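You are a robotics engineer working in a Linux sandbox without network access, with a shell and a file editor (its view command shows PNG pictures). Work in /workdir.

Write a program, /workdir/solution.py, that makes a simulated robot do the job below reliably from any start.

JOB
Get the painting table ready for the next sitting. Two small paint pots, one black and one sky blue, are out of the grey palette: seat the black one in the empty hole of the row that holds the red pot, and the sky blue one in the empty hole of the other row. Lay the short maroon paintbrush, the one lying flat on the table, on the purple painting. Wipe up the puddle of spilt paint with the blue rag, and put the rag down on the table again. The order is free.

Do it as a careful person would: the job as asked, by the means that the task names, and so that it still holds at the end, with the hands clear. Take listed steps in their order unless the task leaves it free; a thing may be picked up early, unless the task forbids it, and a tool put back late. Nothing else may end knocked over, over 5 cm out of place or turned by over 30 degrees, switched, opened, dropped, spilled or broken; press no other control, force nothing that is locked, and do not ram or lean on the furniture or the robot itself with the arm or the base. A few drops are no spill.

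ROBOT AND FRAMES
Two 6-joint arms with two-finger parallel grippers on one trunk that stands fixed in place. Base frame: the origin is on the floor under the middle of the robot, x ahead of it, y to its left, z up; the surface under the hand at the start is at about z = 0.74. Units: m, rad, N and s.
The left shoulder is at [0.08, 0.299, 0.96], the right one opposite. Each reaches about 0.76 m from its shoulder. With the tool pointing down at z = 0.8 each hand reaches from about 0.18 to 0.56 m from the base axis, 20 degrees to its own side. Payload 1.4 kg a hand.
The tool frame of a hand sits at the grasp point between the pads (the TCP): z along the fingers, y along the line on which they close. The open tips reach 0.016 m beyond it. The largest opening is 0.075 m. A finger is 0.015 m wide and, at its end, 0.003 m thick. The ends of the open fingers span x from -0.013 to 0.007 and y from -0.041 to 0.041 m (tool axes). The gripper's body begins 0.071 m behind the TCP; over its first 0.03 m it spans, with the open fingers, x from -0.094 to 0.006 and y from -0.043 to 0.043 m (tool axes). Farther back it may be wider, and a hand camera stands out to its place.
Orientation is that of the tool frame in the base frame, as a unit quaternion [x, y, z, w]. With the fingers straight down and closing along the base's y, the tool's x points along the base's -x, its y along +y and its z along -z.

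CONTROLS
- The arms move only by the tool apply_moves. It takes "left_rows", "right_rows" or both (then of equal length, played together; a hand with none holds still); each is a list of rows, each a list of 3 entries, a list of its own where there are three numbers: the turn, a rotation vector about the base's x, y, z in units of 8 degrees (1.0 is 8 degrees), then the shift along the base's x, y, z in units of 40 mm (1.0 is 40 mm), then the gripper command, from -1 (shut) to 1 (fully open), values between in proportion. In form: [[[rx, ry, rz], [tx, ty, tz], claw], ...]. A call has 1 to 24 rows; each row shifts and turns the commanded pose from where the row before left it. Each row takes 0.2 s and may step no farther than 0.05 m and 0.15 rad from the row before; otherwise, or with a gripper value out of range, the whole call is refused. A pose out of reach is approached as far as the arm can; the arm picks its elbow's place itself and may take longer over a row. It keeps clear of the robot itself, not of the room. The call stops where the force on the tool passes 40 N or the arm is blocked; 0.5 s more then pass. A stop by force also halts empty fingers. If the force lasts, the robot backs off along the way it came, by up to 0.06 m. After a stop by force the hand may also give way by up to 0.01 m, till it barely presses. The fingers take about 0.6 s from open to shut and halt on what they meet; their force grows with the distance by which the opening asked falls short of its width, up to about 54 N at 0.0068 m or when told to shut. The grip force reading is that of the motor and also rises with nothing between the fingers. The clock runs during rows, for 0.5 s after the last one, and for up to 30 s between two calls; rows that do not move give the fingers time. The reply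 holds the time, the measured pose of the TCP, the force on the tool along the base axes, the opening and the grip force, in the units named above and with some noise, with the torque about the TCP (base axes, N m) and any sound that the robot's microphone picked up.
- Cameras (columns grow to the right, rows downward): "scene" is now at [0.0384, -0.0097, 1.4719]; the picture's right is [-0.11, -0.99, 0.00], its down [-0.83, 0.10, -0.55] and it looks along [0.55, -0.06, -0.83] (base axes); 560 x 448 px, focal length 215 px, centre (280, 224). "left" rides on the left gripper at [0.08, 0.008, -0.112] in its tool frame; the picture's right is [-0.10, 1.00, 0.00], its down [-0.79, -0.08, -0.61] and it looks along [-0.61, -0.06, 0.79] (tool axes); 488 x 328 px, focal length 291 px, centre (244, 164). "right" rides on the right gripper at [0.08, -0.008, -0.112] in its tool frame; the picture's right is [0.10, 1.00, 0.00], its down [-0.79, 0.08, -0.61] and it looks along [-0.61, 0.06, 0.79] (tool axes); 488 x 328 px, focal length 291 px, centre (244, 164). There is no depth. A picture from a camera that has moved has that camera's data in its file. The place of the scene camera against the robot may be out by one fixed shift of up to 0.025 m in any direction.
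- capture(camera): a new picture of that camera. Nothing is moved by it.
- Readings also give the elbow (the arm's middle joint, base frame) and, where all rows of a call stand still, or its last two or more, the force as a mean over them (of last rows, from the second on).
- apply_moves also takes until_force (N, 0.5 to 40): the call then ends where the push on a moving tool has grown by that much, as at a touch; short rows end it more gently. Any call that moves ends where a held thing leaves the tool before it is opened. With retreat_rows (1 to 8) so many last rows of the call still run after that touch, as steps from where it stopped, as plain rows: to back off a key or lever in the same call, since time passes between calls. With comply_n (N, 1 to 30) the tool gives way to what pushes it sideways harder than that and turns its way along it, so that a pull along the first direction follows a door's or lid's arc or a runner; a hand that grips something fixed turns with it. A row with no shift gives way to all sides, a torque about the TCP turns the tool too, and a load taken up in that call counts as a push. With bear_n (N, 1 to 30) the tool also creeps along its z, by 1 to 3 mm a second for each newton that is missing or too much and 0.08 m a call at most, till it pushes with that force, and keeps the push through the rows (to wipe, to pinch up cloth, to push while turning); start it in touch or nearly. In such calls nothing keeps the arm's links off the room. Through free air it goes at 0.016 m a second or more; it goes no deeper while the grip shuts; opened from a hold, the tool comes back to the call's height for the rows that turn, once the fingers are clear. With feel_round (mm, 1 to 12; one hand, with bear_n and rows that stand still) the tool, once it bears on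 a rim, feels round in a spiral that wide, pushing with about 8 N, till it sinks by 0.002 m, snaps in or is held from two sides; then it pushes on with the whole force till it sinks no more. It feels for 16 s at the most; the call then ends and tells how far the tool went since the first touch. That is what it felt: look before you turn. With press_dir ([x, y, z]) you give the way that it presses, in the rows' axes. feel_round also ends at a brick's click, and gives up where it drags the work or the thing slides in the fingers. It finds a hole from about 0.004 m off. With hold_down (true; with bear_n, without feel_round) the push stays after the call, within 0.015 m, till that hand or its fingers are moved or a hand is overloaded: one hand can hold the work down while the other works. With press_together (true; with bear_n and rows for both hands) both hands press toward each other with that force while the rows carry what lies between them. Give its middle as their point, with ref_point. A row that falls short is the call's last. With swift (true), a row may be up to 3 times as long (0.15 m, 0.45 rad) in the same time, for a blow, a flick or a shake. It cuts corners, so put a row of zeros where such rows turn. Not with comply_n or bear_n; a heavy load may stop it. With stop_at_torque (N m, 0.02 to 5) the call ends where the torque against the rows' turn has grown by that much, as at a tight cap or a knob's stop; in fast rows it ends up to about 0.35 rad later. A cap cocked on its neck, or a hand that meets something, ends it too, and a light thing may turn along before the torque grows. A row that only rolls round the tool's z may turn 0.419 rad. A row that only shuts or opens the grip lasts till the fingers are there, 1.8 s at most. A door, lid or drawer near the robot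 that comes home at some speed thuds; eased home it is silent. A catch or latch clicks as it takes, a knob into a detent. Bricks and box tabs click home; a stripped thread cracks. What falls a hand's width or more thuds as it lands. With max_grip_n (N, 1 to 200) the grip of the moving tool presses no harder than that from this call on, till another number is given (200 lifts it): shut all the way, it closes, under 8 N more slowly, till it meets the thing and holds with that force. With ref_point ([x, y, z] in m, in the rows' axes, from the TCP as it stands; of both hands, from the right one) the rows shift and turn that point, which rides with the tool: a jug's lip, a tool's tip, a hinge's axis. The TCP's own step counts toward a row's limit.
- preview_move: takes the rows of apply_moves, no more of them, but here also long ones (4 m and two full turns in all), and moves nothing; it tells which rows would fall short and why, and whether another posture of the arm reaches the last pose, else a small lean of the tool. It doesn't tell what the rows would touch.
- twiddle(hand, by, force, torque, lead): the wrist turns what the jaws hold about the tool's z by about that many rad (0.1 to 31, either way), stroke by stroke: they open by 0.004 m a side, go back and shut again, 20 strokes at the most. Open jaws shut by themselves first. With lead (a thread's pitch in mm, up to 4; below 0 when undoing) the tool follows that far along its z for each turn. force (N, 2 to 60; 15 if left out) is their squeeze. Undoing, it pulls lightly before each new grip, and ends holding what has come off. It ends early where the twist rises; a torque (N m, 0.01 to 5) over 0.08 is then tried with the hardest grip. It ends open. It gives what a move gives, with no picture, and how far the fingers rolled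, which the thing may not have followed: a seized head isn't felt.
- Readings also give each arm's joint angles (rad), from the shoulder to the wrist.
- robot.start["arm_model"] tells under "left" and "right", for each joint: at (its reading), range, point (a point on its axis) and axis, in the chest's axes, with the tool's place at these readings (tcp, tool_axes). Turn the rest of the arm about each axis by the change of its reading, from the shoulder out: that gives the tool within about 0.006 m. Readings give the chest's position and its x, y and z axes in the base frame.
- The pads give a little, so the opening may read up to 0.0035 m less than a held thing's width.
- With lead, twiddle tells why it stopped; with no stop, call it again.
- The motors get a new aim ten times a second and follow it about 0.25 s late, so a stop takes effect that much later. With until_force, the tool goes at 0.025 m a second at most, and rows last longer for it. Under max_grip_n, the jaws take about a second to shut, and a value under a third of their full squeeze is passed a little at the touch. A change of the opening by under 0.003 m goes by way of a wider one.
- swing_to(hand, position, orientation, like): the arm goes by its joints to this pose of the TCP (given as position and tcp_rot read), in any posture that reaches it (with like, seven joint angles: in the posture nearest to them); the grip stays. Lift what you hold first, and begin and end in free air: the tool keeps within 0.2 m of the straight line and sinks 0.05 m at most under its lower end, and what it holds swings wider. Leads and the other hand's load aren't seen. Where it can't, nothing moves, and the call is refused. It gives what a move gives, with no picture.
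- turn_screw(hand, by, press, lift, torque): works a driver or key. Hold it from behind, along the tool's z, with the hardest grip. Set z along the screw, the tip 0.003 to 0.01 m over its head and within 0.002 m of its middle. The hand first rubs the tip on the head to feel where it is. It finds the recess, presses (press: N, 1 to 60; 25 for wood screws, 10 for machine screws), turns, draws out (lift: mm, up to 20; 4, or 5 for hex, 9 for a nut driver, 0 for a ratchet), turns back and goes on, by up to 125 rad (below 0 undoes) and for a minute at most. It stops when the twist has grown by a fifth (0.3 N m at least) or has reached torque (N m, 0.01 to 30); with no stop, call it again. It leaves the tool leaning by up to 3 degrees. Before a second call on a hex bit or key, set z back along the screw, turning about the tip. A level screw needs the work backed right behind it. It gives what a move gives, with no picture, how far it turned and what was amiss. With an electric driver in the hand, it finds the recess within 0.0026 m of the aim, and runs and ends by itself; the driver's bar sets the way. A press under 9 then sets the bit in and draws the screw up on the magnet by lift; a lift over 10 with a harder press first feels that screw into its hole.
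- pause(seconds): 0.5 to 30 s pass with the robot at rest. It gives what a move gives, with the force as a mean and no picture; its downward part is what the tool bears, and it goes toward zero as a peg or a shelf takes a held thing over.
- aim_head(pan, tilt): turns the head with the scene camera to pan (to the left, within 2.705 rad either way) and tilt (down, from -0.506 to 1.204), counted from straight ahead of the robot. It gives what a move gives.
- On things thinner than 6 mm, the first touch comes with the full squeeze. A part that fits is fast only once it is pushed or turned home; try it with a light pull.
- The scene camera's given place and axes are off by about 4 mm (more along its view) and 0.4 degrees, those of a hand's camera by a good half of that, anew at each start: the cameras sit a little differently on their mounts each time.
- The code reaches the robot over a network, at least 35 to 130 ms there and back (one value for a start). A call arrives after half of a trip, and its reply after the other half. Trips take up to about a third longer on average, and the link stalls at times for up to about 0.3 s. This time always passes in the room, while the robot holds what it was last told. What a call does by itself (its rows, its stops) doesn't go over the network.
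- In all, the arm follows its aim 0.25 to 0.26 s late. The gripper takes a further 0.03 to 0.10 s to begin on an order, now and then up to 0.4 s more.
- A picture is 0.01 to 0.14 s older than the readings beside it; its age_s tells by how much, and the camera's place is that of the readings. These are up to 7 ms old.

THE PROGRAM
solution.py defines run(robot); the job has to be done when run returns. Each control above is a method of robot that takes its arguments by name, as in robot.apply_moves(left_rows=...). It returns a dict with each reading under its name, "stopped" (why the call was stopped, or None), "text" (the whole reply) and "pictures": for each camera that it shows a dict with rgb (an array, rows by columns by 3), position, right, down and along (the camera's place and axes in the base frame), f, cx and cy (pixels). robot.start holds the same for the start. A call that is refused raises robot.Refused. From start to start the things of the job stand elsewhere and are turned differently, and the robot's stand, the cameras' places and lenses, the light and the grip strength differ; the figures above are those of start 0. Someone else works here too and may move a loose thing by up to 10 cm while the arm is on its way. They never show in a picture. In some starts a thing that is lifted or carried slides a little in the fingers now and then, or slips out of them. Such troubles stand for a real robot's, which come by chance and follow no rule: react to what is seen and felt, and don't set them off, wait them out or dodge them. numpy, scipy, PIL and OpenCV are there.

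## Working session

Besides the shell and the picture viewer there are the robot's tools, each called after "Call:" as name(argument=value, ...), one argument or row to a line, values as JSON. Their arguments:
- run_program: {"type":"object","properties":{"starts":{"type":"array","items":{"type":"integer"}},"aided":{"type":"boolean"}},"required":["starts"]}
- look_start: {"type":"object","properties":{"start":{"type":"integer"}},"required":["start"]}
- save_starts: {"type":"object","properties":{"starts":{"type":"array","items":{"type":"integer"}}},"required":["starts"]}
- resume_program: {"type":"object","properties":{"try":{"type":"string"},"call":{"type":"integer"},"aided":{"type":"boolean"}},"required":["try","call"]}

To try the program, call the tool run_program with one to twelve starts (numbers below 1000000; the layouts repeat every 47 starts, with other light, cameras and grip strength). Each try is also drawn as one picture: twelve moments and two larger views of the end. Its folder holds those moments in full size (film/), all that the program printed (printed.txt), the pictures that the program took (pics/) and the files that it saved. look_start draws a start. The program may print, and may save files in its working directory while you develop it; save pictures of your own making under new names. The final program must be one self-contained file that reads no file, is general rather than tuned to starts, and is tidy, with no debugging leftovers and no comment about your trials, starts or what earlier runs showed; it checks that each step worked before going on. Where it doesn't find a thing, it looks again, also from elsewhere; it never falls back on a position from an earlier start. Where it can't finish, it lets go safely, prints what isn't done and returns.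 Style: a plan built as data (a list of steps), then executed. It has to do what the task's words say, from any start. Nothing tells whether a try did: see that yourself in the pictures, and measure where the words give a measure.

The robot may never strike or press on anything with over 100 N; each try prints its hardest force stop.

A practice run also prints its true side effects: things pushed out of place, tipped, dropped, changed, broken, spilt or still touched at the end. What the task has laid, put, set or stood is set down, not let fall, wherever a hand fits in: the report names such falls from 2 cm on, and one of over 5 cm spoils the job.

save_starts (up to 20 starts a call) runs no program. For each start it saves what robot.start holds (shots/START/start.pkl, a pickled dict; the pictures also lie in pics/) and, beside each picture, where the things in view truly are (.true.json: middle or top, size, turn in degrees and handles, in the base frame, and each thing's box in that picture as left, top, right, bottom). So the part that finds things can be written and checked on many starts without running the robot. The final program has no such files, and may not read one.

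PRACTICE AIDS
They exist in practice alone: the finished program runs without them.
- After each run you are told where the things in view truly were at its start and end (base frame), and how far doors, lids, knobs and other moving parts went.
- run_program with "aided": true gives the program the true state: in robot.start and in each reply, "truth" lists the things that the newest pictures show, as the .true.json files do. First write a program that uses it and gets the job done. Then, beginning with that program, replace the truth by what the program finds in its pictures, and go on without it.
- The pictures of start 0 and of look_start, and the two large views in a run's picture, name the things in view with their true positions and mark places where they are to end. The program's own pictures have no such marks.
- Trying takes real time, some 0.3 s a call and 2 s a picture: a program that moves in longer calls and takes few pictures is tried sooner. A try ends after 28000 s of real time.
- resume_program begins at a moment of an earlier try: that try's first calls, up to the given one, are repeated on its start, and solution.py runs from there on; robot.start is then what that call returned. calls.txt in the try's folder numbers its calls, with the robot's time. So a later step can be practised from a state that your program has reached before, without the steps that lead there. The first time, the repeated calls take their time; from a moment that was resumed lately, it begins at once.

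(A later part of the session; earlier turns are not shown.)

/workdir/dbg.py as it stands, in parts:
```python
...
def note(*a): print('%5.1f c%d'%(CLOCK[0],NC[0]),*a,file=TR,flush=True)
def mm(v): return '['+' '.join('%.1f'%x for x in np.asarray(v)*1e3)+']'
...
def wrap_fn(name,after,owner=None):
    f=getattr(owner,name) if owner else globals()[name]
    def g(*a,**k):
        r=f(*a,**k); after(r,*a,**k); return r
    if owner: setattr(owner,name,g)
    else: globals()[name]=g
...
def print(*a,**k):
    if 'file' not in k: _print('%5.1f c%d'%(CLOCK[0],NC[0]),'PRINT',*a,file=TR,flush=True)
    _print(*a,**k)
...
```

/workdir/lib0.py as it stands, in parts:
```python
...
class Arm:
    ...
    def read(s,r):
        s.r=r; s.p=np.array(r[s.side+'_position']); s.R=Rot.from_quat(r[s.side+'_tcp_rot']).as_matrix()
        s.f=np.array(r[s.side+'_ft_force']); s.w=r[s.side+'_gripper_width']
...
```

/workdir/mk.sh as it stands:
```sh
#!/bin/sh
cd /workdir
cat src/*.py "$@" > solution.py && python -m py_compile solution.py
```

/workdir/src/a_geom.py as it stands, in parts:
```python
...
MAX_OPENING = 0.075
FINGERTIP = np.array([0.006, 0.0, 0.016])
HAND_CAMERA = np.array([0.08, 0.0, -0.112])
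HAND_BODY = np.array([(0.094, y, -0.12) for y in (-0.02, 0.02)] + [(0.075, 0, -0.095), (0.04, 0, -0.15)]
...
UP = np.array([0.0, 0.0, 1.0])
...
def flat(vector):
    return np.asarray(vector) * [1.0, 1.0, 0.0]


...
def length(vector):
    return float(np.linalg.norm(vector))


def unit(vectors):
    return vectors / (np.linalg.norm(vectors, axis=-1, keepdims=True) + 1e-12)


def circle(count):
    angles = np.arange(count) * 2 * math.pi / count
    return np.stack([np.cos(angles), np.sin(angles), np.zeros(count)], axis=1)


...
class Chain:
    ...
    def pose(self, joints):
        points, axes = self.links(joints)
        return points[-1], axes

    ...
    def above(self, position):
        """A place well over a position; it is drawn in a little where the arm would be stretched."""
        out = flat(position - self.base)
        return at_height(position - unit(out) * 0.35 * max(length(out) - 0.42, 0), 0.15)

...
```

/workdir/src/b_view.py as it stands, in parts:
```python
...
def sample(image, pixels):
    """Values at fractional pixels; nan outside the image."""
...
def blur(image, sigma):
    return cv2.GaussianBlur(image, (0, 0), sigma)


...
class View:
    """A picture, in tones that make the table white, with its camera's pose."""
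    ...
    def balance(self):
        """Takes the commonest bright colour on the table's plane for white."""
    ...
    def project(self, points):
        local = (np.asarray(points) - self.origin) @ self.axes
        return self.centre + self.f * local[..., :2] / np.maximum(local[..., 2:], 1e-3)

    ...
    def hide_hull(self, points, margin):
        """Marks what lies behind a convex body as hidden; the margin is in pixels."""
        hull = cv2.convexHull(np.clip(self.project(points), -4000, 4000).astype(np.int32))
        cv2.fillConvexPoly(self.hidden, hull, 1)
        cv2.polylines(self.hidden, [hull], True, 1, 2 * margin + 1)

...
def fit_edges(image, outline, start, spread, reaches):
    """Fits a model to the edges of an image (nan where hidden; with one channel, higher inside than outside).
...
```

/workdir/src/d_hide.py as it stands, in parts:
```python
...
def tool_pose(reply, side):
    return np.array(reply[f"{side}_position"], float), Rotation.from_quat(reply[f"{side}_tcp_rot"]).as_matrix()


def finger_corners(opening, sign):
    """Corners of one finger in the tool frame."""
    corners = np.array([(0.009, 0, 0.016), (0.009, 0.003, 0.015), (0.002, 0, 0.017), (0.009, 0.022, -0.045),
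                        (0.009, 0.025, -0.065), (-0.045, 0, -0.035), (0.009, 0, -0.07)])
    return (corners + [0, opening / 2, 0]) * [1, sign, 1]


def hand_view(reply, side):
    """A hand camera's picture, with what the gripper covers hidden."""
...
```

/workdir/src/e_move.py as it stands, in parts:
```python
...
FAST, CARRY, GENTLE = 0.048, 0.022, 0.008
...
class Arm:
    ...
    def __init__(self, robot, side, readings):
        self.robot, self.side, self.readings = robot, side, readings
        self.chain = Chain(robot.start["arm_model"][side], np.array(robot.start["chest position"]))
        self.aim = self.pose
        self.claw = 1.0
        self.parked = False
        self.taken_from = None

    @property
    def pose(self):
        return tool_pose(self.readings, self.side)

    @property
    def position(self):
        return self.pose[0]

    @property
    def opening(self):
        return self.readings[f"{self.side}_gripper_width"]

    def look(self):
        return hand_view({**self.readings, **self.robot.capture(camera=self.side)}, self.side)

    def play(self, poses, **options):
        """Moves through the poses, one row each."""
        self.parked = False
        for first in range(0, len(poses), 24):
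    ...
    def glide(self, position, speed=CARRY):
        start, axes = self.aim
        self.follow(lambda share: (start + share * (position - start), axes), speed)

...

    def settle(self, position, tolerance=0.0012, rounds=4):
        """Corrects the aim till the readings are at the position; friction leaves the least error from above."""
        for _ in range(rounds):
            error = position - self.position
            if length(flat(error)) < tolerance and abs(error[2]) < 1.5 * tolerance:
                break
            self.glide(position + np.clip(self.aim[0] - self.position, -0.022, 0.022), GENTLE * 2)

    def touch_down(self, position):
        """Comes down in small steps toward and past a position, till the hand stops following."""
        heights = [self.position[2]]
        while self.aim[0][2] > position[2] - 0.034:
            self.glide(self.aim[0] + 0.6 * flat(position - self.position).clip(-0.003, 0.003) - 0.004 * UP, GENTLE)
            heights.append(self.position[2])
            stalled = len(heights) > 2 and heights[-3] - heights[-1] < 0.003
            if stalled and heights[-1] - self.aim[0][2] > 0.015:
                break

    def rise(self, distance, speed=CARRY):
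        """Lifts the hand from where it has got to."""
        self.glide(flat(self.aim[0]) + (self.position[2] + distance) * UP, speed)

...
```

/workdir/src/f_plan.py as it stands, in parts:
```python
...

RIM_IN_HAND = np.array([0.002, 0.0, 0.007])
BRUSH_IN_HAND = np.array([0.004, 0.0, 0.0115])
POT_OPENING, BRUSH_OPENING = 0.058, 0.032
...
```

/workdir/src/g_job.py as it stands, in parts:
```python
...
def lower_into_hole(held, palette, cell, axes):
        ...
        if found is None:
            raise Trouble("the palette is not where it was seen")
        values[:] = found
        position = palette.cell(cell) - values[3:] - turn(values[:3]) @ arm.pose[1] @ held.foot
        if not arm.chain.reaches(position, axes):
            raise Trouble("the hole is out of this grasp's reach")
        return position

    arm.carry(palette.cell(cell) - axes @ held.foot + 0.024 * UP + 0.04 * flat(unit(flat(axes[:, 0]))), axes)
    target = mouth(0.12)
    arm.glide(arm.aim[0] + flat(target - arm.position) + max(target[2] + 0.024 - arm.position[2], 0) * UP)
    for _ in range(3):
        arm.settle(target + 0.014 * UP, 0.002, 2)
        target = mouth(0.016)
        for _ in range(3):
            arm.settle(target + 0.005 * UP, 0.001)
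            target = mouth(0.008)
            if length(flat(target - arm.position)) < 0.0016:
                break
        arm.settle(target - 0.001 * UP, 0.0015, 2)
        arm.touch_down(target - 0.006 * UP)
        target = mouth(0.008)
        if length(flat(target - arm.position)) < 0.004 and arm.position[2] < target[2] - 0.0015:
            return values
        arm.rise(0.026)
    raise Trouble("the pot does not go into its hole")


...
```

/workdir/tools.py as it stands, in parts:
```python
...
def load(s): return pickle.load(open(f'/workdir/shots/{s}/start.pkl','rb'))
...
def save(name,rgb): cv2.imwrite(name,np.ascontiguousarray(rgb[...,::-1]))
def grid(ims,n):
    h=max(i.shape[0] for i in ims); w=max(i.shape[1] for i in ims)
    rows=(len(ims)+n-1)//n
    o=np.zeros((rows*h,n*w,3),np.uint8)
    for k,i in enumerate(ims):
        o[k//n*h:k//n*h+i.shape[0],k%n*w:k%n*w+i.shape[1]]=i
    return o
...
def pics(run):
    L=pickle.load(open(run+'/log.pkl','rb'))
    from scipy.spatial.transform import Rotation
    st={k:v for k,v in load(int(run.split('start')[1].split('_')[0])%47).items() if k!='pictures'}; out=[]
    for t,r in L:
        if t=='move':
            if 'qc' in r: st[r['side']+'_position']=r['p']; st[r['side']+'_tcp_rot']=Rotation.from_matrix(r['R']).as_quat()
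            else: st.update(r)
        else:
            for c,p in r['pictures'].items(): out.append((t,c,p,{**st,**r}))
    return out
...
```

Call:
run_program(
  starts=[0],
  aided=true,
)

```text
start 0: the program crashed; ended at 195 s after 163 calls; force stops 1, the hardest at 42 N; side effects: pot black is still touched; picture: runs/010_start0/film.png
truly, at the start (base frame, m): black paint pot middle [0.273, 0.282, 0.748], turned -115.0 degrees; near right palette socket top [0.541, 0.361, 0.743], turned 180.0 degrees; sky blue paint pot middle [0.369, 0.281, 0.748], turned 10.0 degrees; far right palette socket top [0.54, 0.319, 0.743], turned 180.0 degrees; short maroon paintbrush middle [0.325, 0.19, 0.744], turned 154.0 degrees; painted canvas panel middle [0.656, 0.0, 0.742], turned 21.0 degrees; paint rag middle [0.517, 0.529, 0.749]; painting table top [0.569, 0.315, 0.74], turned 180.0 degrees; mauve paint pot middle [0.582, 0.318, 0.751], turned 5.0 degrees; grey paint pot middle [0.583, 0.36, 0.751], turned -32.0 degrees; pink paint pot middle [0.624, 0.317, 0.751], turned -32.0 degrees; red paint pot middle [0.625, 0.359, 0.751], turned -69.0 degrees; paint palette middle [0.646, 0.338, 0.748], turned 179.0 degrees
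truly, at the end (base frame, m): black paint pot middle [0.26, 0.275, 0.749], turned -119.0 degrees; near right palette socket top [0.541, 0.361, 0.743], turned 180.0 degrees; far right palette socket top [0.54, 0.319, 0.743], turned 180.0 degrees; short maroon paintbrush middle [0.325, 0.19, 0.744], turned 154.0 degrees; painted canvas panel middle [0.656, 0.0, 0.742], turned 21.0 degrees; paint rag middle [0.517, 0.529, 0.749]; painting table top [0.569, 0.315, 0.74], turned 180.0 degrees; mauve paint pot middle [0.582, 0.318, 0.751], turned 5.0 degrees; grey paint pot middle [0.583, 0.36, 0.751], turned -32.0 degrees; pink paint pot middle [0.624, 0.317, 0.751], turned -32.0 degrees; red paint pot middle [0.625, 0.359, 0.751], turned -69.0 degrees; paint palette middle [0.645, 0.338, 0.748], turned 179.0 degrees; ice blue paint pot middle [0.666, 0.316, 0.751], turned 116.0 degrees; coral paint pot middle [0.667, 0.358, 0.751], turned 5.0 degrees; rinse bowl middle [0.641, 0.463, 0.766], turned -145.0 degrees; violet paint pot middle [0.708, 0.315, 0.751], turned 42.0 degrees
seat the black pot in the red pot's row: the pot does not go into its hole
seat the black pot in the red pot's row: the pot does not go into its hole
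Traceback (most recent call last):
  File "solution.py", line 1232, in attempt
    step.do(job, *step.arguments)
    ~~~~~~~^^^^^^^^^^^^^^^^^^^^^^
  File "solution.py", line 1179, in seat_pot
    values = lower_into_hole(held, palette, cell, seat_axes)
  File "solution.py", line 1153, in lower_into_hole
    raise Trouble("the pot does not go into its hole")
<run_path>.Trouble: the pot does not go into its hole

During handling of the above exception, another exception occurred:

Traceback (most recent call last):
  File "solution.py", line 1303, in run
    try: _run(Spy(robot))
         ~~~~^^^^^^^^^^^^
  File "solution.py", line 1246, in run
    attempt(job, step)
    ~~~~~~~^^^^^^^^^^^
  File "solution.py", line 1236, in attempt
    arm.let_go()
    ~~~~~~~~~~^^
  File "solution.py", line 819, in let_go
    self.touch_down(position)
    ~~~~~~~~~~~~~~~^^^^^^^^^^
  File "solution.py", line 1279, in g
    r=f(*a,**k); after(r,*a,**k); return r
  File "solution.py", line 783, in touch_down
    self.glide(self.aim[0] + 0.6 * flat(position - self.position).clip(-0.003, 0.003) - 0.004 * UP, GENTLE)
    ~~~~~~~~~~^^^^^^^^^^^^^^^^^^^^^^^^^^^^^^^^^^^^^^^^^^^^^^^^^^^^^^^^^^^^^^^^^^^^^^^^^^^^^^^^^^^^^^^^^^^^^
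  File "solution.py", line 766, in glide
    self.follow(lambda share: (start + share * (position - start), axes), speed)
    ~~~~~~~~~~~^^^^^^^^^^^^^^^^^^^^^^^^^^^^^^^^^^^^^^^^^^^^^^^^^^^^^^^^^^^^^^^^^
  File "solution.py", line 758, in follow
    return self.play(poses[1:])
           ~~~~~~~~~^^^^^^^^^^^
  File "solution.py", line 749, in play
    raise Trouble(f"the {self.side} arm was stopped: {self.readings['stopped']}")
<run_path>.Trouble: the left arm was stopped: stopped in row 1 (left hand): the force on the tool passed its limit at 42 N (the readings are from after the stop); the commanded pose is now the measured one
```

```bash
cd /workdir && for r in $(ls -d runs/* | tail -1); do echo $r; cat $r/trace.txt; done
```

```text
runs/010_start0
 20.8 c10  p1 palette [-1.3 -1.0 -1.4][-15.8 -14.3 7.2] 0.86 368 312
 20.8 c10 shift [3.0 8.5 10.4]
 28.3 c15 plan [271.0 281.0 755.0] [542.0 356.5 763.5] ('left', 'h-0.79 t0.21 l-0.00', 'h0.62 t0.21 l-0.00')
 41.4 c19  p3 pot [270.1 284.1 748.1][1.0 -1.6] 96 92 1.26
 42.6 c21  p4 pot [270.6 282.8 747.5][1.1 -1.3] 96 92 1.17
 43.6 c22 settle [269.6 283.8 772.6] err [0.7 -0.7 -0.0] lag [1.4 1.3 1.1]
 43.6 c23  p5 pot [270.8 280.7 748.4][0.9 -1.5] 96 92 1.15
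 44.7 c24 settle [271.1 280.3 755.7] err [0.1 -1.1 0.5] lag [1.5 0.2 1.6]
 44.7 c25  p6 pot [270.8 280.5 748.7][1.1 -1.7] 96 90 1.14
 47.6 c26 grip 0 -> 0.0349 16.9 [270.8 279.2 755.8]
 48.5 c28  p7 pot [265.8 277.9 782.0][2.2 -1.9] 49 47 0.00
 48.5 c28    held [1.8 -2.0 6.7] [-14.4 -0.1 -55.4] tcp [267.5 279.0 788.9]
 52.4 c30  p8 pot [509.7 333.6 795.1][-0.2 2.4] 48 46 0.00
 52.4 c30    held [1.9 -1.2 7.0] [-13.6 1.6 -55.6] tcp [509.2 334.8 802.3]
 52.4 c30  p8 palette [-0.9 -1.1 -0.9][-1.0 -4.3 5.6] 0.84 81 75
 56.5 c32 settle [542.0 363.0 785.5] err [-1.1 -0.7 1.0] lag [-2.1 -3.1 2.8]
 56.5 c33  p9 pot [541.3 361.1 780.5][-0.8 5.6] 49 46 0.00
 56.5 c33    held [1.6 -1.2 5.8] [-14.3 5.0 -55.2] tcp [540.9 362.3 786.5]
 56.5 c33  p9 palette [-1.9 -1.0 -1.0][-0.4 -3.6 5.2] 0.82 199 182
 60.2 c37 settle [541.4 363.3 775.6] err [-2.6 0.3 -0.3] lag [-3.4 -1.9 -4.9]
 60.2 c38  p10 pot [539.1 362.4 769.4][-0.3 5.9] 47 45 0.00
 60.2 c38    held [1.7 -1.2 5.7] [-14.5 5.3 -55.2] tcp [538.8 363.6 775.3]
 60.2 c38  p10 palette [-2.1 -1.1 -1.1][0.4 -3.0 4.1] 0.77 177 153
 64.9 c42 settle [540.9 363.0 776.6] err [-1.8 -0.3 -1.1] lag [-2.4 -0.2 -4.3]
 64.9 c43  p11 pot [539.1 361.8 769.7][-0.1 5.6] 47 45 0.00
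 64.9 c43    held [1.7 -0.8 5.6] [-14.5 4.9 -55.2] tcp [539.1 362.7 775.5]
 64.9 c43  p11 palette [-1.9 -1.3 -0.9][1.3 -2.5 4.8] 0.78 184 158
 67.0 c45 settle [540.3 362.1 769.8] err [3.2 0.7 2.8] lag [1.2 1.3 5.2]
 69.3 c48 touch [540.3 362.1 764.8] err [2.7 -0.0 5.9] lag [6.0 1.5 15.3]
 69.3 c49  p12 pot [543.1 360.8 764.8][-2.0 5.4] 48 46 0.00
 69.3 c49    held [2.0 -1.1 5.6] [-14.5 5.0 -55.2] tcp [543.0 362.1 770.7]
 69.3 c49  p12 palette [-1.6 -1.2 -0.8][0.3 -1.4 6.1] 0.79 190 164
 73.9 c52 settle [540.7 361.2 783.6] err [-4.7 0.1 -5.7] lag [-1.9 0.8 -1.8]
 73.9 c53  p13 pot [536.1 360.6 771.8][-0.4 5.8] 48 45 0.00
 73.9 c53    held [1.6 -0.6 5.9] [-14.6 5.1 -55.2] tcp [536.0 361.3 777.9]
 73.9 c53  p13 palette [-2.0 -0.8 -0.9][-0.6 -2.3 5.5] 0.79 169 152
 76.2 c55 settle [542.1 361.8 775.4] err [-0.2 -0.4 0.4] lag [1.4 1.0 4.9]
 76.2 c56  p14 pot [541.9 360.2 769.8][-1.1 5.5] 47 45 0.00
 76.2 c56    held [1.9 -1.0 5.8] [-14.4 5.1 -55.2] tcp [541.9 361.4 775.8]
 76.2 c56  p14 palette [-2.1 -1.1 -0.8][0.4 -0.8 5.2] 0.79 191 157
 77.3 c57 settle [540.9 360.7 769.6] err [0.5 0.4 1.7] lag [1.9 1.4 6.6]
 79.6 c60 touch [540.9 360.7 764.6] err [0.6 0.5 5.8] lag [3.0 2.3 17.7]
 79.6 c61  p15 pot [541.6 360.0 764.3][-1.1 5.6] 46 44 0.00
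 79.6 c61    held [1.9 -1.1 5.8] [-14.6 5.2 -55.2] tcp [541.5 361.2 770.4]
 79.6 c61  p15 palette [-1.7 -1.2 -0.7][0.1 -1.0 6.5] 0.79 186 160
 83.9 c64 settle [541.1 360.8 783.4] err [-0.1 0.8 1.2] lag [0.2 1.5 2.7]
 83.9 c65  p16 pot [540.8 359.7 779.2][-0.9 5.9] 47 45 0.00
 83.9 c65    held [2.3 -1.5 5.0] [-14.8 5.2 -55.1] tcp [541.0 361.6 784.6]
 83.9 c65  p16 palette [-1.9 -1.1 -0.8][-0.2 -1.8 5.4] 0.81 205 181
 85.8 c67 settle [541.7 362.3 774.8] err [0.7 -0.7 -0.3] lag [1.4 -0.4 6.4]
 85.8 c68  p17 pot [542.1 360.2 769.3][-0.8 5.8] 47 45 0.00
 85.8 c68    held [2.1 -1.0 4.8] [-14.9 5.1 -55.1] tcp [542.4 361.6 774.5]
 85.8 c68  p17 palette [-2.0 -1.1 -0.8][0.2 -1.9 5.4] 0.79 187 156
 87.7 c70 settle [541.5 362.0 768.6] err [1.4 0.2 2.4] lag [4.2 -0.1 11.4]
 89.7 c72 touch [541.5 362.0 763.6] err [1.4 -0.2 6.7] lag [5.9 0.1 18.7]
 89.7 c73  p18 pot [542.9 360.4 764.5][-1.8 5.7] 46 44 0.00
 89.7 c73    held [2.1 -1.1 5.5] [-14.7 5.2 -55.1] tcp [542.9 361.8 770.3]
 89.7 c73  p18 palette [-1.7 -1.1 -0.8][0.3 -2.0 6.3] 0.79 187 161
 91.8 c74 PRINT seat the black pot in the red pot's row: the pot does not go into its hole
103.2 c84 touch [271.2 279.2 756.2] err [-2.1 0.6 -3.3] lag [-1.1 3.2 16.7]
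105.5 c85 grip 0.045899999999999996 -> 0.046 0.0 [264.2 279.1 756.9]
114.8 c91 plan [263.0 279.0 755.0] [542.3 356.7 763.5] ('left', 'h-0.90 t0.21 l0.00', 'h0.62 t0.21 l0.00')
130.3 c95  p20 pot [260.1 278.5 748.6][1.2 -1.7] 96 93 1.26
131.3 c97  p21 pot [260.7 277.5 748.2][1.0 -1.6] 96 94 1.19
133.9 c100 settle [259.8 278.5 773.4] err [0.2 -0.4 -0.6] lag [-2.3 -0.7 -1.1]
133.9 c101  p22 pot [260.9 278.1 748.8][0.9 -1.9] 96 95 1.17
135.8 c103 settle [261.2 277.7 756.0] err [1.1 -0.1 -0.3] lag [1.3 0.1 0.7]
135.8 c104  p23 pot [260.9 276.7 748.8][1.0 -2.0] 96 94 1.14
138.8 c105 grip 0 -> 0.0355 15.9 [261.8 277.8 755.8]
139.7 c107  p24 pot [257.0 276.6 781.2][2.4 -2.0] 50 48 0.00
139.7 c107    held [0.7 -2.6 6.4] [-14.6 0.2 -55.4] tcp [258.7 278.7 787.6]
143.4 c109  p25 pot [509.3 332.7 795.5][1.3 1.3] 49 46 0.00
143.4 c109    held [1.2 -1.1 7.2] [-14.2 -0.0 -55.5] tcp [508.3 333.4 802.8]
143.4 c109  p25 palette [-1.0 -1.2 -1.6][-0.7 -4.0 6.8] 0.86 76 69
148.4 c111 settle [541.9 362.1 784.4] err [1.5 1.2 1.1] lag [0.9 -0.0 4.3]
148.4 c112  p26 pot [544.9 362.7 778.1][1.0 0.8] 49 45 0.00
148.4 c112    held [0.8 -1.3 7.4] [-13.9 -0.3 -55.6] tcp [543.4 363.3 785.5]
148.4 c112  p26 palette [-1.8 -1.1 -1.7][0.5 -2.4 5.5] 0.81 214 191
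152.9 c116 settle [540.2 360.7 776.8] err [-0.9 -0.2 -2.3] lag [-1.0 1.0 1.4]
152.9 c117  p27 pot [540.8 360.1 766.6][1.6 1.6] 50 48 0.00
152.9 c117    held [0.7 -1.2 7.9] [-14.2 0.5 -55.5] tcp [539.3 360.5 774.5]
152.9 c117  p27 palette [-1.9 -1.1 -1.5][0.4 -0.9 5.6] 0.79 178 155
156.1 c120 settle [540.4 359.2 777.3] err [0.6 -0.7 0.4] lag [-0.7 -0.1 1.6]
156.1 c121  p28 pot [542.3 358.4 769.6][1.7 1.4] 48 45 0.00
156.1 c121    held [0.7 -0.9 8.1] [-14.1 0.2 -55.5] tcp [541.0 358.5 777.7]
156.1 c121  p28 palette [-2.2 -1.1 -1.5][0.4 -1.0 5.5] 0.81 184 156
158.0 c123 settle [540.7 359.2 771.4] err [0.7 0.6 0.1] lag [3.8 0.6 5.8]
160.3 c126 touch [540.7 359.2 766.4] err [0.8 -0.2 4.1] lag [5.2 -0.3 16.8]
160.3 c127  p29 pot [543.2 358.7 762.6][0.6 1.2] 49 46 0.00
160.3 c127    held [0.6 -1.2 8.0] [-13.9 0.2 -55.6] tcp [541.5 359.0 770.5]
160.3 c127  p29 palette [-1.8 -1.0 -1.5][0.3 -1.5 6.2] 0.81 167 146
164.4 c130 settle [540.1 359.6 785.7] err [0.2 0.7 -1.9] lag [1.0 -0.5 1.7]
164.4 c131  p30 pot [541.4 359.8 775.8][-4.3 2.2] 50 49 0.00
164.4 c131    held [1.1 -1.1 7.9] [-9.7 4.3 -56.3] tcp [540.3 360.3 783.8]
164.4 c131  p30 palette [-1.9 -1.1 -1.6][0.8 -2.9 6.7] 0.82 193 172
166.4 c133 settle [538.9 361.6 776.1] err [-0.9 -0.2 -0.6] lag [-0.9 -2.4 0.3]
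166.4 c134  p31 pot [539.3 361.4 767.5][-4.9 2.2] 48 48 0.00
166.4 c134    held [0.7 -0.8 8.1] [-9.4 4.6 -56.3] tcp [538.0 361.4 775.5]
166.4 c134  p31 palette [-2.0 -1.0 -1.6][0.4 -3.2 5.0] 0.80 169 148
168.6 c136 settle [539.0 361.3 771.9] err [0.9 0.8 2.1] lag [1.2 -0.8 5.2]
171.6 c140 touch [539.0 361.3 766.9] err [-0.7 0.5 3.3] lag [-0.8 -0.9 17.4]
171.6 c141  p32 pot [539.8 361.7 762.2][-4.8 2.2] 48 47 0.00
171.6 c141    held [0.6 -1.0 8.1] [-9.6 4.5 -56.3] tcp [538.3 361.8 770.2]
171.6 c141  p32 palette [-1.9 -1.1 -1.6][0.5 -3.3 6.5] 0.79 155 134
176.5 c144 settle [538.7 361.6 785.4] err [1.7 0.8 2.1] lag [0.8 -1.5 5.9]
176.5 c145  p33 pot [542.0 362.4 779.0][-5.2 1.8] 49 49 0.00
176.5 c145    held [0.6 -0.9 8.6] [-9.2 4.4 -56.4] tcp [540.4 362.4 787.5]
176.5 c145  p33 palette [-1.9 -1.1 -1.6][0.5 -3.5 5.6] 0.82 202 183
177.7 c146 settle [538.4 361.5 777.8] err [0.2 0.7 1.0] lag [0.9 -0.8 6.9]
177.7 c147  p34 pot [540.5 362.1 770.4][-5.3 1.9] 50 50 0.00
177.7 c147    held [0.4 -1.2 8.6] [-9.3 4.5 -56.4] tcp [538.6 362.2 778.8]
177.7 c147  p34 palette [-2.0 -1.2 -1.6][0.6 -3.0 6.0] 0.81 191 166
179.7 c149 settle [538.0 361.3 771.2] err [1.2 0.5 -0.2] lag [3.7 0.2 7.8]
181.7 c151 touch [538.0 361.3 766.2] err [0.9 -0.8 4.3] lag [4.9 -0.3 15.3]
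181.7 c152  p35 pot [540.7 360.5 762.3][-6.0 1.9] 49 48 0.00
181.7 c152    held [0.4 -0.9 8.3] [-9.4 4.4 -56.3] tcp [538.9 360.5 770.5]
181.7 c152  p35 palette [-2.0 -1.1 -1.5][0.3 -1.5 6.3] 0.80 160 142
183.1 c153 PRINT seat the black pot in the red pot's row: the pot does not go into its hole
195.3 c163 STOPPED stopped in row 1 (left hand): the force on the tool passed its limit at 42 N (the readings are from after the stop); the commanded pose is now the measured one
```

```bash
cd /workdir && cat > ov.py <<'E'
import sys,glob,cv2,numpy as np
from tools import grid
run=glob.glob(f'/workdir/runs/{sys.argv[1]}')[0]; ims=[]
for k in sys.argv[2].split(','):
    f=f'{run}/ov_{int(k):03d}.jpg'; im=cv2.imread(f)
    if im is None:
        import pickle; L=[r for t,r in pickle.load(open(run+'/log.pkl','rb')) if t=='shot']; p=list(L[int(k)]['pictures'].values())[0]['rgb']; im=cv2.resize(p,None,fx=2,fy=2,interpolation=cv2.INTER_CUBIC)[...,::-1]
        if p.shape[0]<400: im=im[::-1,::-1]
    im=np.ascontiguousarray(im[170:656,190:790] if im.shape[0]<800 else im[200:686,180:900]); cv2.putText(im,k,(4,20),0,.7,(0,255,0),2); ims.append(im)
cv2.imwrite('/workdir/tmp/a.png',grid(ims,3))
E
python ov.py 010* 6,7,8,9,15,29; python - <<'E'
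import pickle
L=pickle.load(open('/workdir/runs/010_start0/log.pkl','rb'))
for i in list(range(52,60))+list(range(78,84))+list(range(156,163)):
    t,r=L[i]
    if t=='move': print(i+1,r['left_position'],r['left_ft_force'])
E
```

```text
54 [0.5456, 0.3624, 0.7817] [5.2, 1.2, -0.2]
55 [0.5419, 0.3614, 0.7758] [-0.2, 0.7, 1.1]
57 [0.5414, 0.3611, 0.7713] [1.9, 0.8, 2.9]
58 [0.5413, 0.3611, 0.7708] [1.1, -0.1, 5.1]
59 [0.5415, 0.3611, 0.7706] [0.8, 0.7, 5.0]
60 [0.5415, 0.3612, 0.7704] [-1.0, -0.1, 6.3]
79 [0.2718, 0.2801, 0.7582] [0.9, 1.0, 1.4]
80 [0.2706, 0.2796, 0.7556] [2.3, 0.2, 4.7]
81 [0.2708, 0.2791, 0.7553] [-1.6, 1.7, 14.9]
82 [0.2709, 0.2793, 0.7551] [-4.8, 1.6, 21.8]
83 [0.2704, 0.2791, 0.754] [-6.1, 3.6, 30.5]
84 [0.2691, 0.2798, 0.7529] [-6.8, 2.6, 35.6]
157 [0.2619, 0.278, 0.7594] [0.8, 2.3, 1.6]
158 [0.262, 0.2778, 0.7586] [-1.6, 1.9, 7.3]
159 [0.2627, 0.277, 0.7571] [-2.2, 0.9, 10.8]
160 [0.264, 0.2761, 0.7557] [-1.0, -0.5, 13.7]
161 [0.2641, 0.2761, 0.7553] [-4.4, 0.8, 23.2]
162 [0.2628, 0.277, 0.7541] [-4.2, -0.1, 29.9]
163 [0.2602, 0.2767, 0.7562] [0.4, 0.4, 6.1]
```

View /workdir/tmp/a.png

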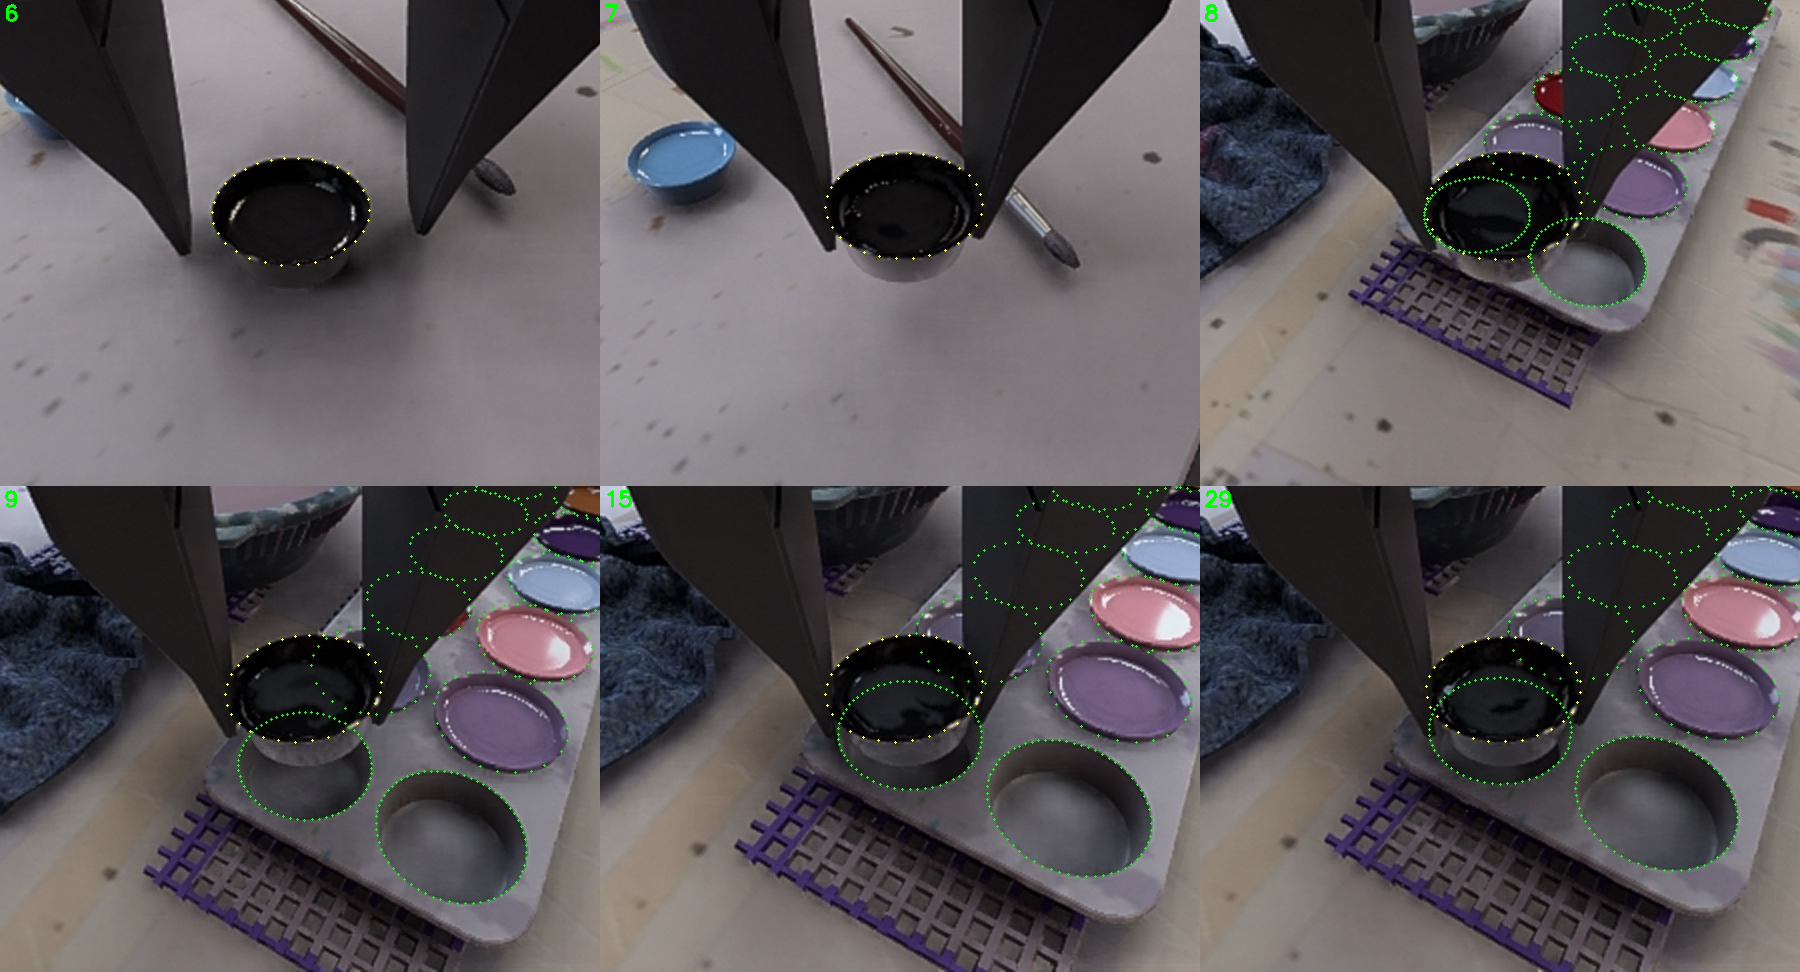

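```bash
cd /workdir && cat > t.py <<'E'
for f in 'a_geom b_view c_find d_hide'.split(): exec(open(f'src/{f}.py').read())
from tools import *
ims=[]
for st,side in ((0,'left'),(0,'right'),(5,'left'),(7,'right')):
    s=load(st); v=View(s['pictures'][side]); p,R=tool_pose(s,side); w=s[side+'_gripper_width']
    for sg in (1,-1):
        P=np.array([(0.007,0,.016),(0.007,.003,.016),(0.002,0,.016),(-.013,0,0),(.007,0,0),(.007,0,-.02)]); P=(P+[0,w/2,0])*[1,sg,1]
        px=v.project(p+P@R.T); x,y=px[0]; M=np.float32([[-6,0,6*x+220],[0,-6,6*y+400]])
        im=cv2.warpAffine((255*(s['pictures'][side]['rgb']/255.)**.55).astype(np.uint8),M,(440,480),flags=cv2.INTER_CUBIC)
        for q in px: cv2.circle(im,tuple((M@[*(q-.5),1]).round().astype(int).tolist()),3,(0,255,0),-1)
        ims.append(im)
save('tmp/a.png',grid(ims,4))
E
python t.py
```

```text
(no output)
```

View /workdir/tmp/a.png

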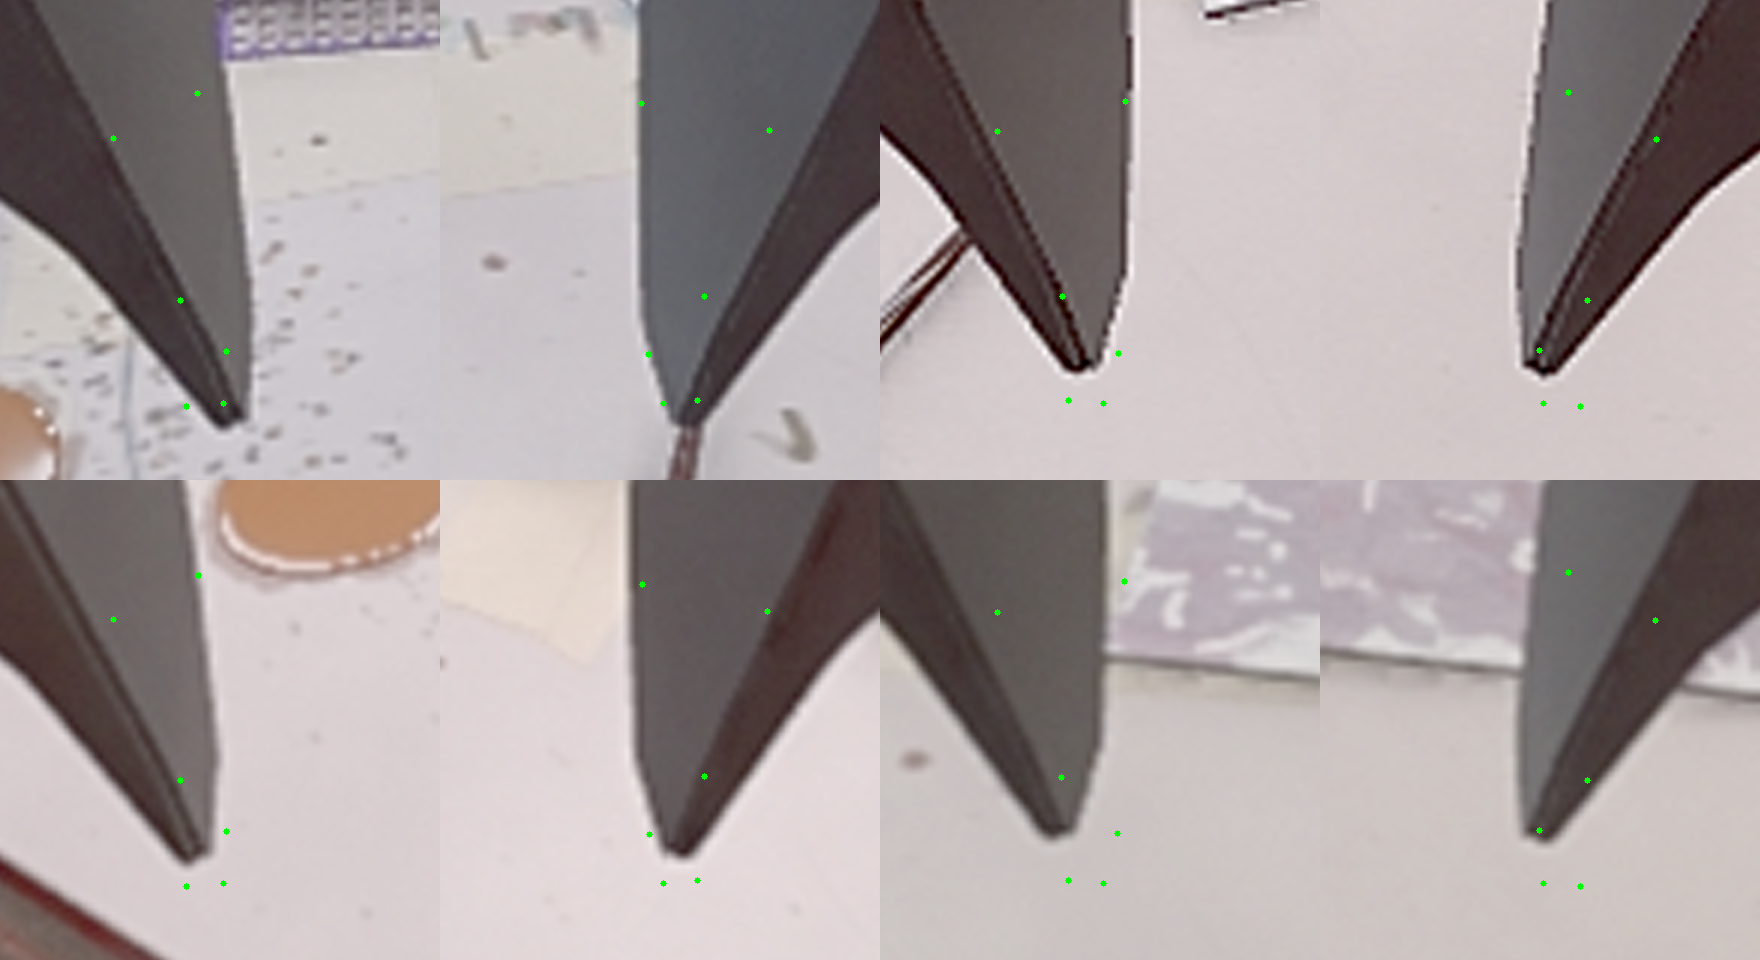

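```bash
cd /workdir && cat > tfing.py <<'E'
for f in 'a_geom b_view c_find d_hide'.split(): exec(open(f'src/{f}.py').read())
from tools import *
from scipy.optimize import least_squares
np.set_printoptions(suppress=True,linewidth=200)
V=np.array([(-.013,0,0),(-.002,0,.012),(.004,0,.016),(.006,.002,.016),(.007,.0055,-.002)])
CNT=(10,6,3,12)
def outline(view,p,R,w,V,shift):
    px=[];nn=[]
    for sg in (-1,1):
        c=view.project(p+(((V+[0,w/2,0])*[1,sg,1])-shift)@R.T)
        for a,b,n in zip(c,c[1:],CNT):
            px.append(a+(np.arange(n)[:,None]+.5)/n*(b-a)); nn.append(np.tile(unit(b-a)[::-1]*[1,-1]*sg,(n,1)))
    return np.concatenate(px),np.concatenate(nn)
D=[]
for st in range(47):
    s=load(st)
    for side in ('left','right'):
        v=View(s['pictures'][side]); v.balance(); D.append((v,*tool_pose(s,side),s[side+'_gripper_width'],-blur(v.tone.mean(-1),.6),st,side))
v,p,R,w,im,_,_=D[0]; px,nn=outline(v,p,R,w,V,np.zeros(3)); print(px[[3,25,34,56]],nn[[3,25,34,56]])
S=np.zeros((len(D),3))
for it in range(4):
    obs=[]
    for k,(v,p,R,w,im,st,side) in enumerate(D):
        S[k],ins,on=fit_edges(im,lambda x:outline(v,p,R,w,V,x),np.zeros(3),np.full(3,.004),(14,10,6,4,2,2))
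        px,nn=outline(v,p,R,w,V,S[k]); st_=np.arange(-4,4.01,.25); pr=sample(im,px[:,None]+st_[:,None]*nn[:,None]); d=pr[:,:-6]-pr[:,6:]
        b=d.argmax(1); obs.append((px+st_[3:-3][b][:,None]*nn,d.max(1)>.15,on.sum()))
    def res(x):
        W=V.copy(); W[:,[0,2]]+=x[:10].reshape(5,2); W[3:,1]+=x[10:12]; out=[x/.002*3]
        for (v,p,R,w,im,_,_),s_,(o,ok,_) in zip(D,S-S.mean(0),obs):
            px,nn=outline(v,p,R,w,W,s_); out.append(((o-px)*nn).sum(1)*ok)
        return np.concatenate(out)
    x=least_squares(res,np.zeros(12),loss='soft_l1',x_scale=.001,diff_step=None).x; V[:,[0,2]]+=x[:10].reshape(5,2); V[3:,1]+=x[10:12]
    print((V*1e3).round(1).tolist(),(S.mean(0)*1e3).round(1),(S.std(0)*1e3).round(1),np.percentile([o[2] for o in obs],[0,10,50]))
print((S[:6]*1e3).round(1))
a=np.array([-.61,0,.79]); print('along',(S@a).std(),abs(S).max(0))
for t,r in pickle.load(open('runs/010_start0/log.pkl','rb')):
    if t=='move': rd=r
    elif 'left' in r['pictures'] and rd['left_gripper_width']>.045:
        v=View(r['pictures']['left']); v.balance(); p,R=tool_pose(rd,'left'); w=rd['left_gripper_width']
        x,ins,on=fit_edges(-blur(v.tone.mean(-1),.6),lambda x:outline(v,p,R,w,V,x),np.zeros(3),np.full(3,.004),(14,10,6,4,2,2)); print(w,(x*1e3).round(1),on.sum())
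E
python tfing.py
```

```text
[[173.15213244 170.01270377]
 [157.70911187 143.33539162]
 [321.74054103 158.34755645]
 [331.79331821 128.66038102]] [[ 0.99967691 -0.02541817]
 [-0.76682768 -0.64185303]
 [-0.99345316  0.11424016]
 [ 0.71597402 -0.69812692]]
[[-15.8, 0.0, 1.6], [-3.8, 0.0, 14.2], [5.3, 0.0, 14.2], [6.1, 2.3, 16.0], [6.6, 5.5, -2.0]] [ 0.7 -0.  -2.7] [1.8 1.7 2. ] [ 0.  36.3 44. ]
[[-16.0, 0.0, 1.7], [-4.3, 0.0, 14.5], [5.6, 0.0, 14.5], [6.3, 2.4, 15.4], [6.4, 5.6, -2.0]] [ 0.1  0.  -0.3] [1.9 1.6 2.4] [ 0.  48.3 62. ]
[[-16.0, 0.0, 1.7], [-4.4, 0.0, 14.5], [5.7, 0.0, 14.5], [6.5, 2.4, 15.0], [6.4, 5.6, -2.0]] [-0.   0.  -0.1] [1.9 1.7 2.4] [ 0. 50. 62.]
[[-16.0, 0.0, 1.7], [-4.4, 0.0, 14.5], [5.8, 0.0, 14.5], [6.5, 2.4, 14.8], [6.3, 5.6, -2.0]] [ 0.  0. -0.] [1.9 1.7 2.4] [ 0.  47.6 62. ]
[[-1.1  1.4 -5. ]
 [ 2.2 -1.4 -1.8]
 [ 2.4  1.1 -3.7]
 [-3.1  0.6  2.2]
 [-0.8  1.3  1.1]
 [ 0.9  3.3  3.8]]
along 0.0026862047117464207 [0.00437873 0.00391961 0.00579321]
0.0753 [-1.1  1.9 -4.8] 59
0.0577 [-1.4  2.  -3.7] 62
0.0577 [-1.4  1.9 -3.8] 62
0.0577 [-1.3  2.5 -3.4] 60
0.0577 [-1.3  2.5 -3.7] 62
0.058 [-0.5  2.5 -4.3] 62
0.058 [-0.7  2.  -4.5] 60
0.058 [-0.7  2.4 -4.5] 60
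0.058 [-0.7  2.  -4.5] 62
```

```bash
cd /workdir && python - <<'E'
p='/workdir/src/d_hide.py'; s=open(p).read()
i=s.index('def finger_corners')
s=s[:i]+'''def on_finger(points, opening, sign):
    """Points of one finger in the tool frame; they are given from its inner face outward."""
    return (points + [0, opening / 2, 0]) * [1, sign, 1]


def camera_offset(view, position, axes, opening):
    """How far, in the tool frame, a hand's camera sits from its given place, by the outline of the fingers; or None."""
    def outline(offset):
        pixels, normals = [], []
        for sign in (-1, 1):
            corners = view.project(position + (on_finger(FINGER_END, opening, sign) - offset) @ axes.T)
            for a, b, count in zip(corners, corners[1:], (10, 6, 3, 12)):
                pixels.append(np.linspace(a, b, 2 * count + 1)[1::2])
                normals.append(np.tile(unit(b - a)[::-1] * [sign, -sign], (count, 1)))
        return np.concatenate(pixels), np.concatenate(normals)

    darkness = blur(view.rgb.mean(axis=-1), 0.6) / -170
    offset, _, on_edge = fit_edges(darkness, outline, np.zeros(3), np.full(3, 0.004), (14, 10, 6, 4, 2, 2))
    return offset if on_edge.mean() > 0.8 else None


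def hide_gripper(view, position, axes, opening):
    for sign in (-1, 1):
        view.hide_hull(position + on_finger(np.r_[FINGER_END, FINGER_ROOT], opening, sign) @ axes.T, 4)
    view.hide_hull(position + np.array(list(itertools.product((0.009, -0.1), (-0.08, 0.08), (-0.06, -0.075)))) @ axes.T, 4)
'''
open(p,'w').write(s)
p='/workdir/src/a_geom.py'; s=open(p).read()
s=s.replace('''FINGERTIP = np.array([0.006, 0.0, 0.016])
''','''FINGER_END = np.array([(-16.0, 0, 1.7), (-4.4, 0, 14.5), (5.8, 0, 14.5), (6.5, 2.4, 14.8), (6.3, 5.6, -2.0)]) / 1000
FINGER_ROOT = np.array([(9, 22, -45), (9, 25, -65), (-45, 0, -35), (9, 0, -70)]) / 1000
''')
open(p,'w').write(s)
p='/workdir/src/e_move.py'; s=open(p).read()
s=s.replace('''        return hand_view({**self.readings, **self.robot.capture(camera=self.side)}, self.side)
''','''        """A view from the hand's camera, with what the gripper covers hidden."""
        view = View(self.robot.capture(camera=self.side)["pictures"][self.side])
        offset = camera_offset(view, *self.pose, self.opening) if self.opening > 0.05 else None
        if offset is not None:
            self.camera_offsets.append(offset)
        if self.camera_offsets:
            view.origin += self.pose[1] @ np.median(self.camera_offsets, axis=0)
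        hide_gripper(view, *self.pose, self.opening)
        view.balance()
        return view
''').replace("        self.taken_from = None\n\n    @property","        self.taken_from = None\n        self.camera_offsets = []\n\n    @property",1)
s=s.replace('''    def look(self):''','''    @property
    def support(self):
        """The upward force on the tool."""
        return self.readings[f"{self.side}_ft_force"][2]

    @property
    def slack(self):
        """How far friction can leave the tool from its aim; beyond that the arm presses on something."""
        return 0.004 + 0.028 * length(flat(self.position - self.chain.base))

    def look(self):''')
i=s.index("    def settle("); j=s.index("    def rise(")
s=s[:i]+'''    def settle(self, position, tolerance=0.0012, rounds=4):
        """Corrects the aim till the readings are at the position; friction leaves the least error from above."""
        for gain in (1.0, 0.8, 0.8, 0.8)[:rounds]:
            error = position - self.position
            if length(flat(error)) < tolerance and abs(error[2]) < 1.5 * tolerance:
                break
            lead = self.aim[0] - self.position - (1 - gain) * error
            self.glide(position + lead.clip(-self.slack, self.slack), 2 * GENTLE)

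    def touch_down(self, position):
        """Comes down in small steps toward and past a position, till the hand stops following."""
        heights, free = [self.position[2]], min(self.support, 6)
        while self.position[2] > position[2] - 0.015 and self.position[2] - self.aim[0][2] < self.slack + 0.004:
            self.glide(self.aim[0] + 0.5 * flat(position - self.position).clip(-0.002, 0.002) - 0.003 * UP, GENTLE)
            heights.append(self.position[2])
            stalled = len(heights) > 2 and heights[-3] - heights[-1] < 0.0018
            if (stalled and heights[-1] - self.aim[0][2] > 0.65 * self.slack) or self.support > max(free, 0) + 10:
                break

'''+s[j:]
open(p,'w').write(s)
p='/workdir/src/f_plan.py'; s=open(p).read()
s=s.replace("RIM_IN_HAND = np.array([0.002, 0.0, 0.007])","RIM_IN_HAND = np.array([0.001, 0.0, 0.008])").replace("BRUSH_IN_HAND = np.array([0.004, 0.0, 0.0115])","BRUSH_IN_HAND = np.array([0.001, 0.0, 0.011])")
open(p,'w').write(s)
p='/workdir/src/g_job.py'; s=open(p).read()
s=s.replace("+ 0.024 * UP + 0.04","+ 0.02 * UP + 0.04").replace("max(target[2] + 0.024 - arm","max(target[2] + 0.02 - arm").replace("arm.position[2] < target[2] - 0.0015","arm.position[2] < target[2] - 0.001").replace("arm.rise(0.026)","arm.rise(0.018 + arm.slack / 2)")
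open(p,'w').write(s)
E
cat >> dbg.py <<'E'
wrap_fn('camera_offset',lambda r,*a:note('   camoff',None if r is None else mm(r)) if r is None or NP[0]<5 else 0)
E
./mk.sh dbg.py only.py
```

```text
(no output)
```

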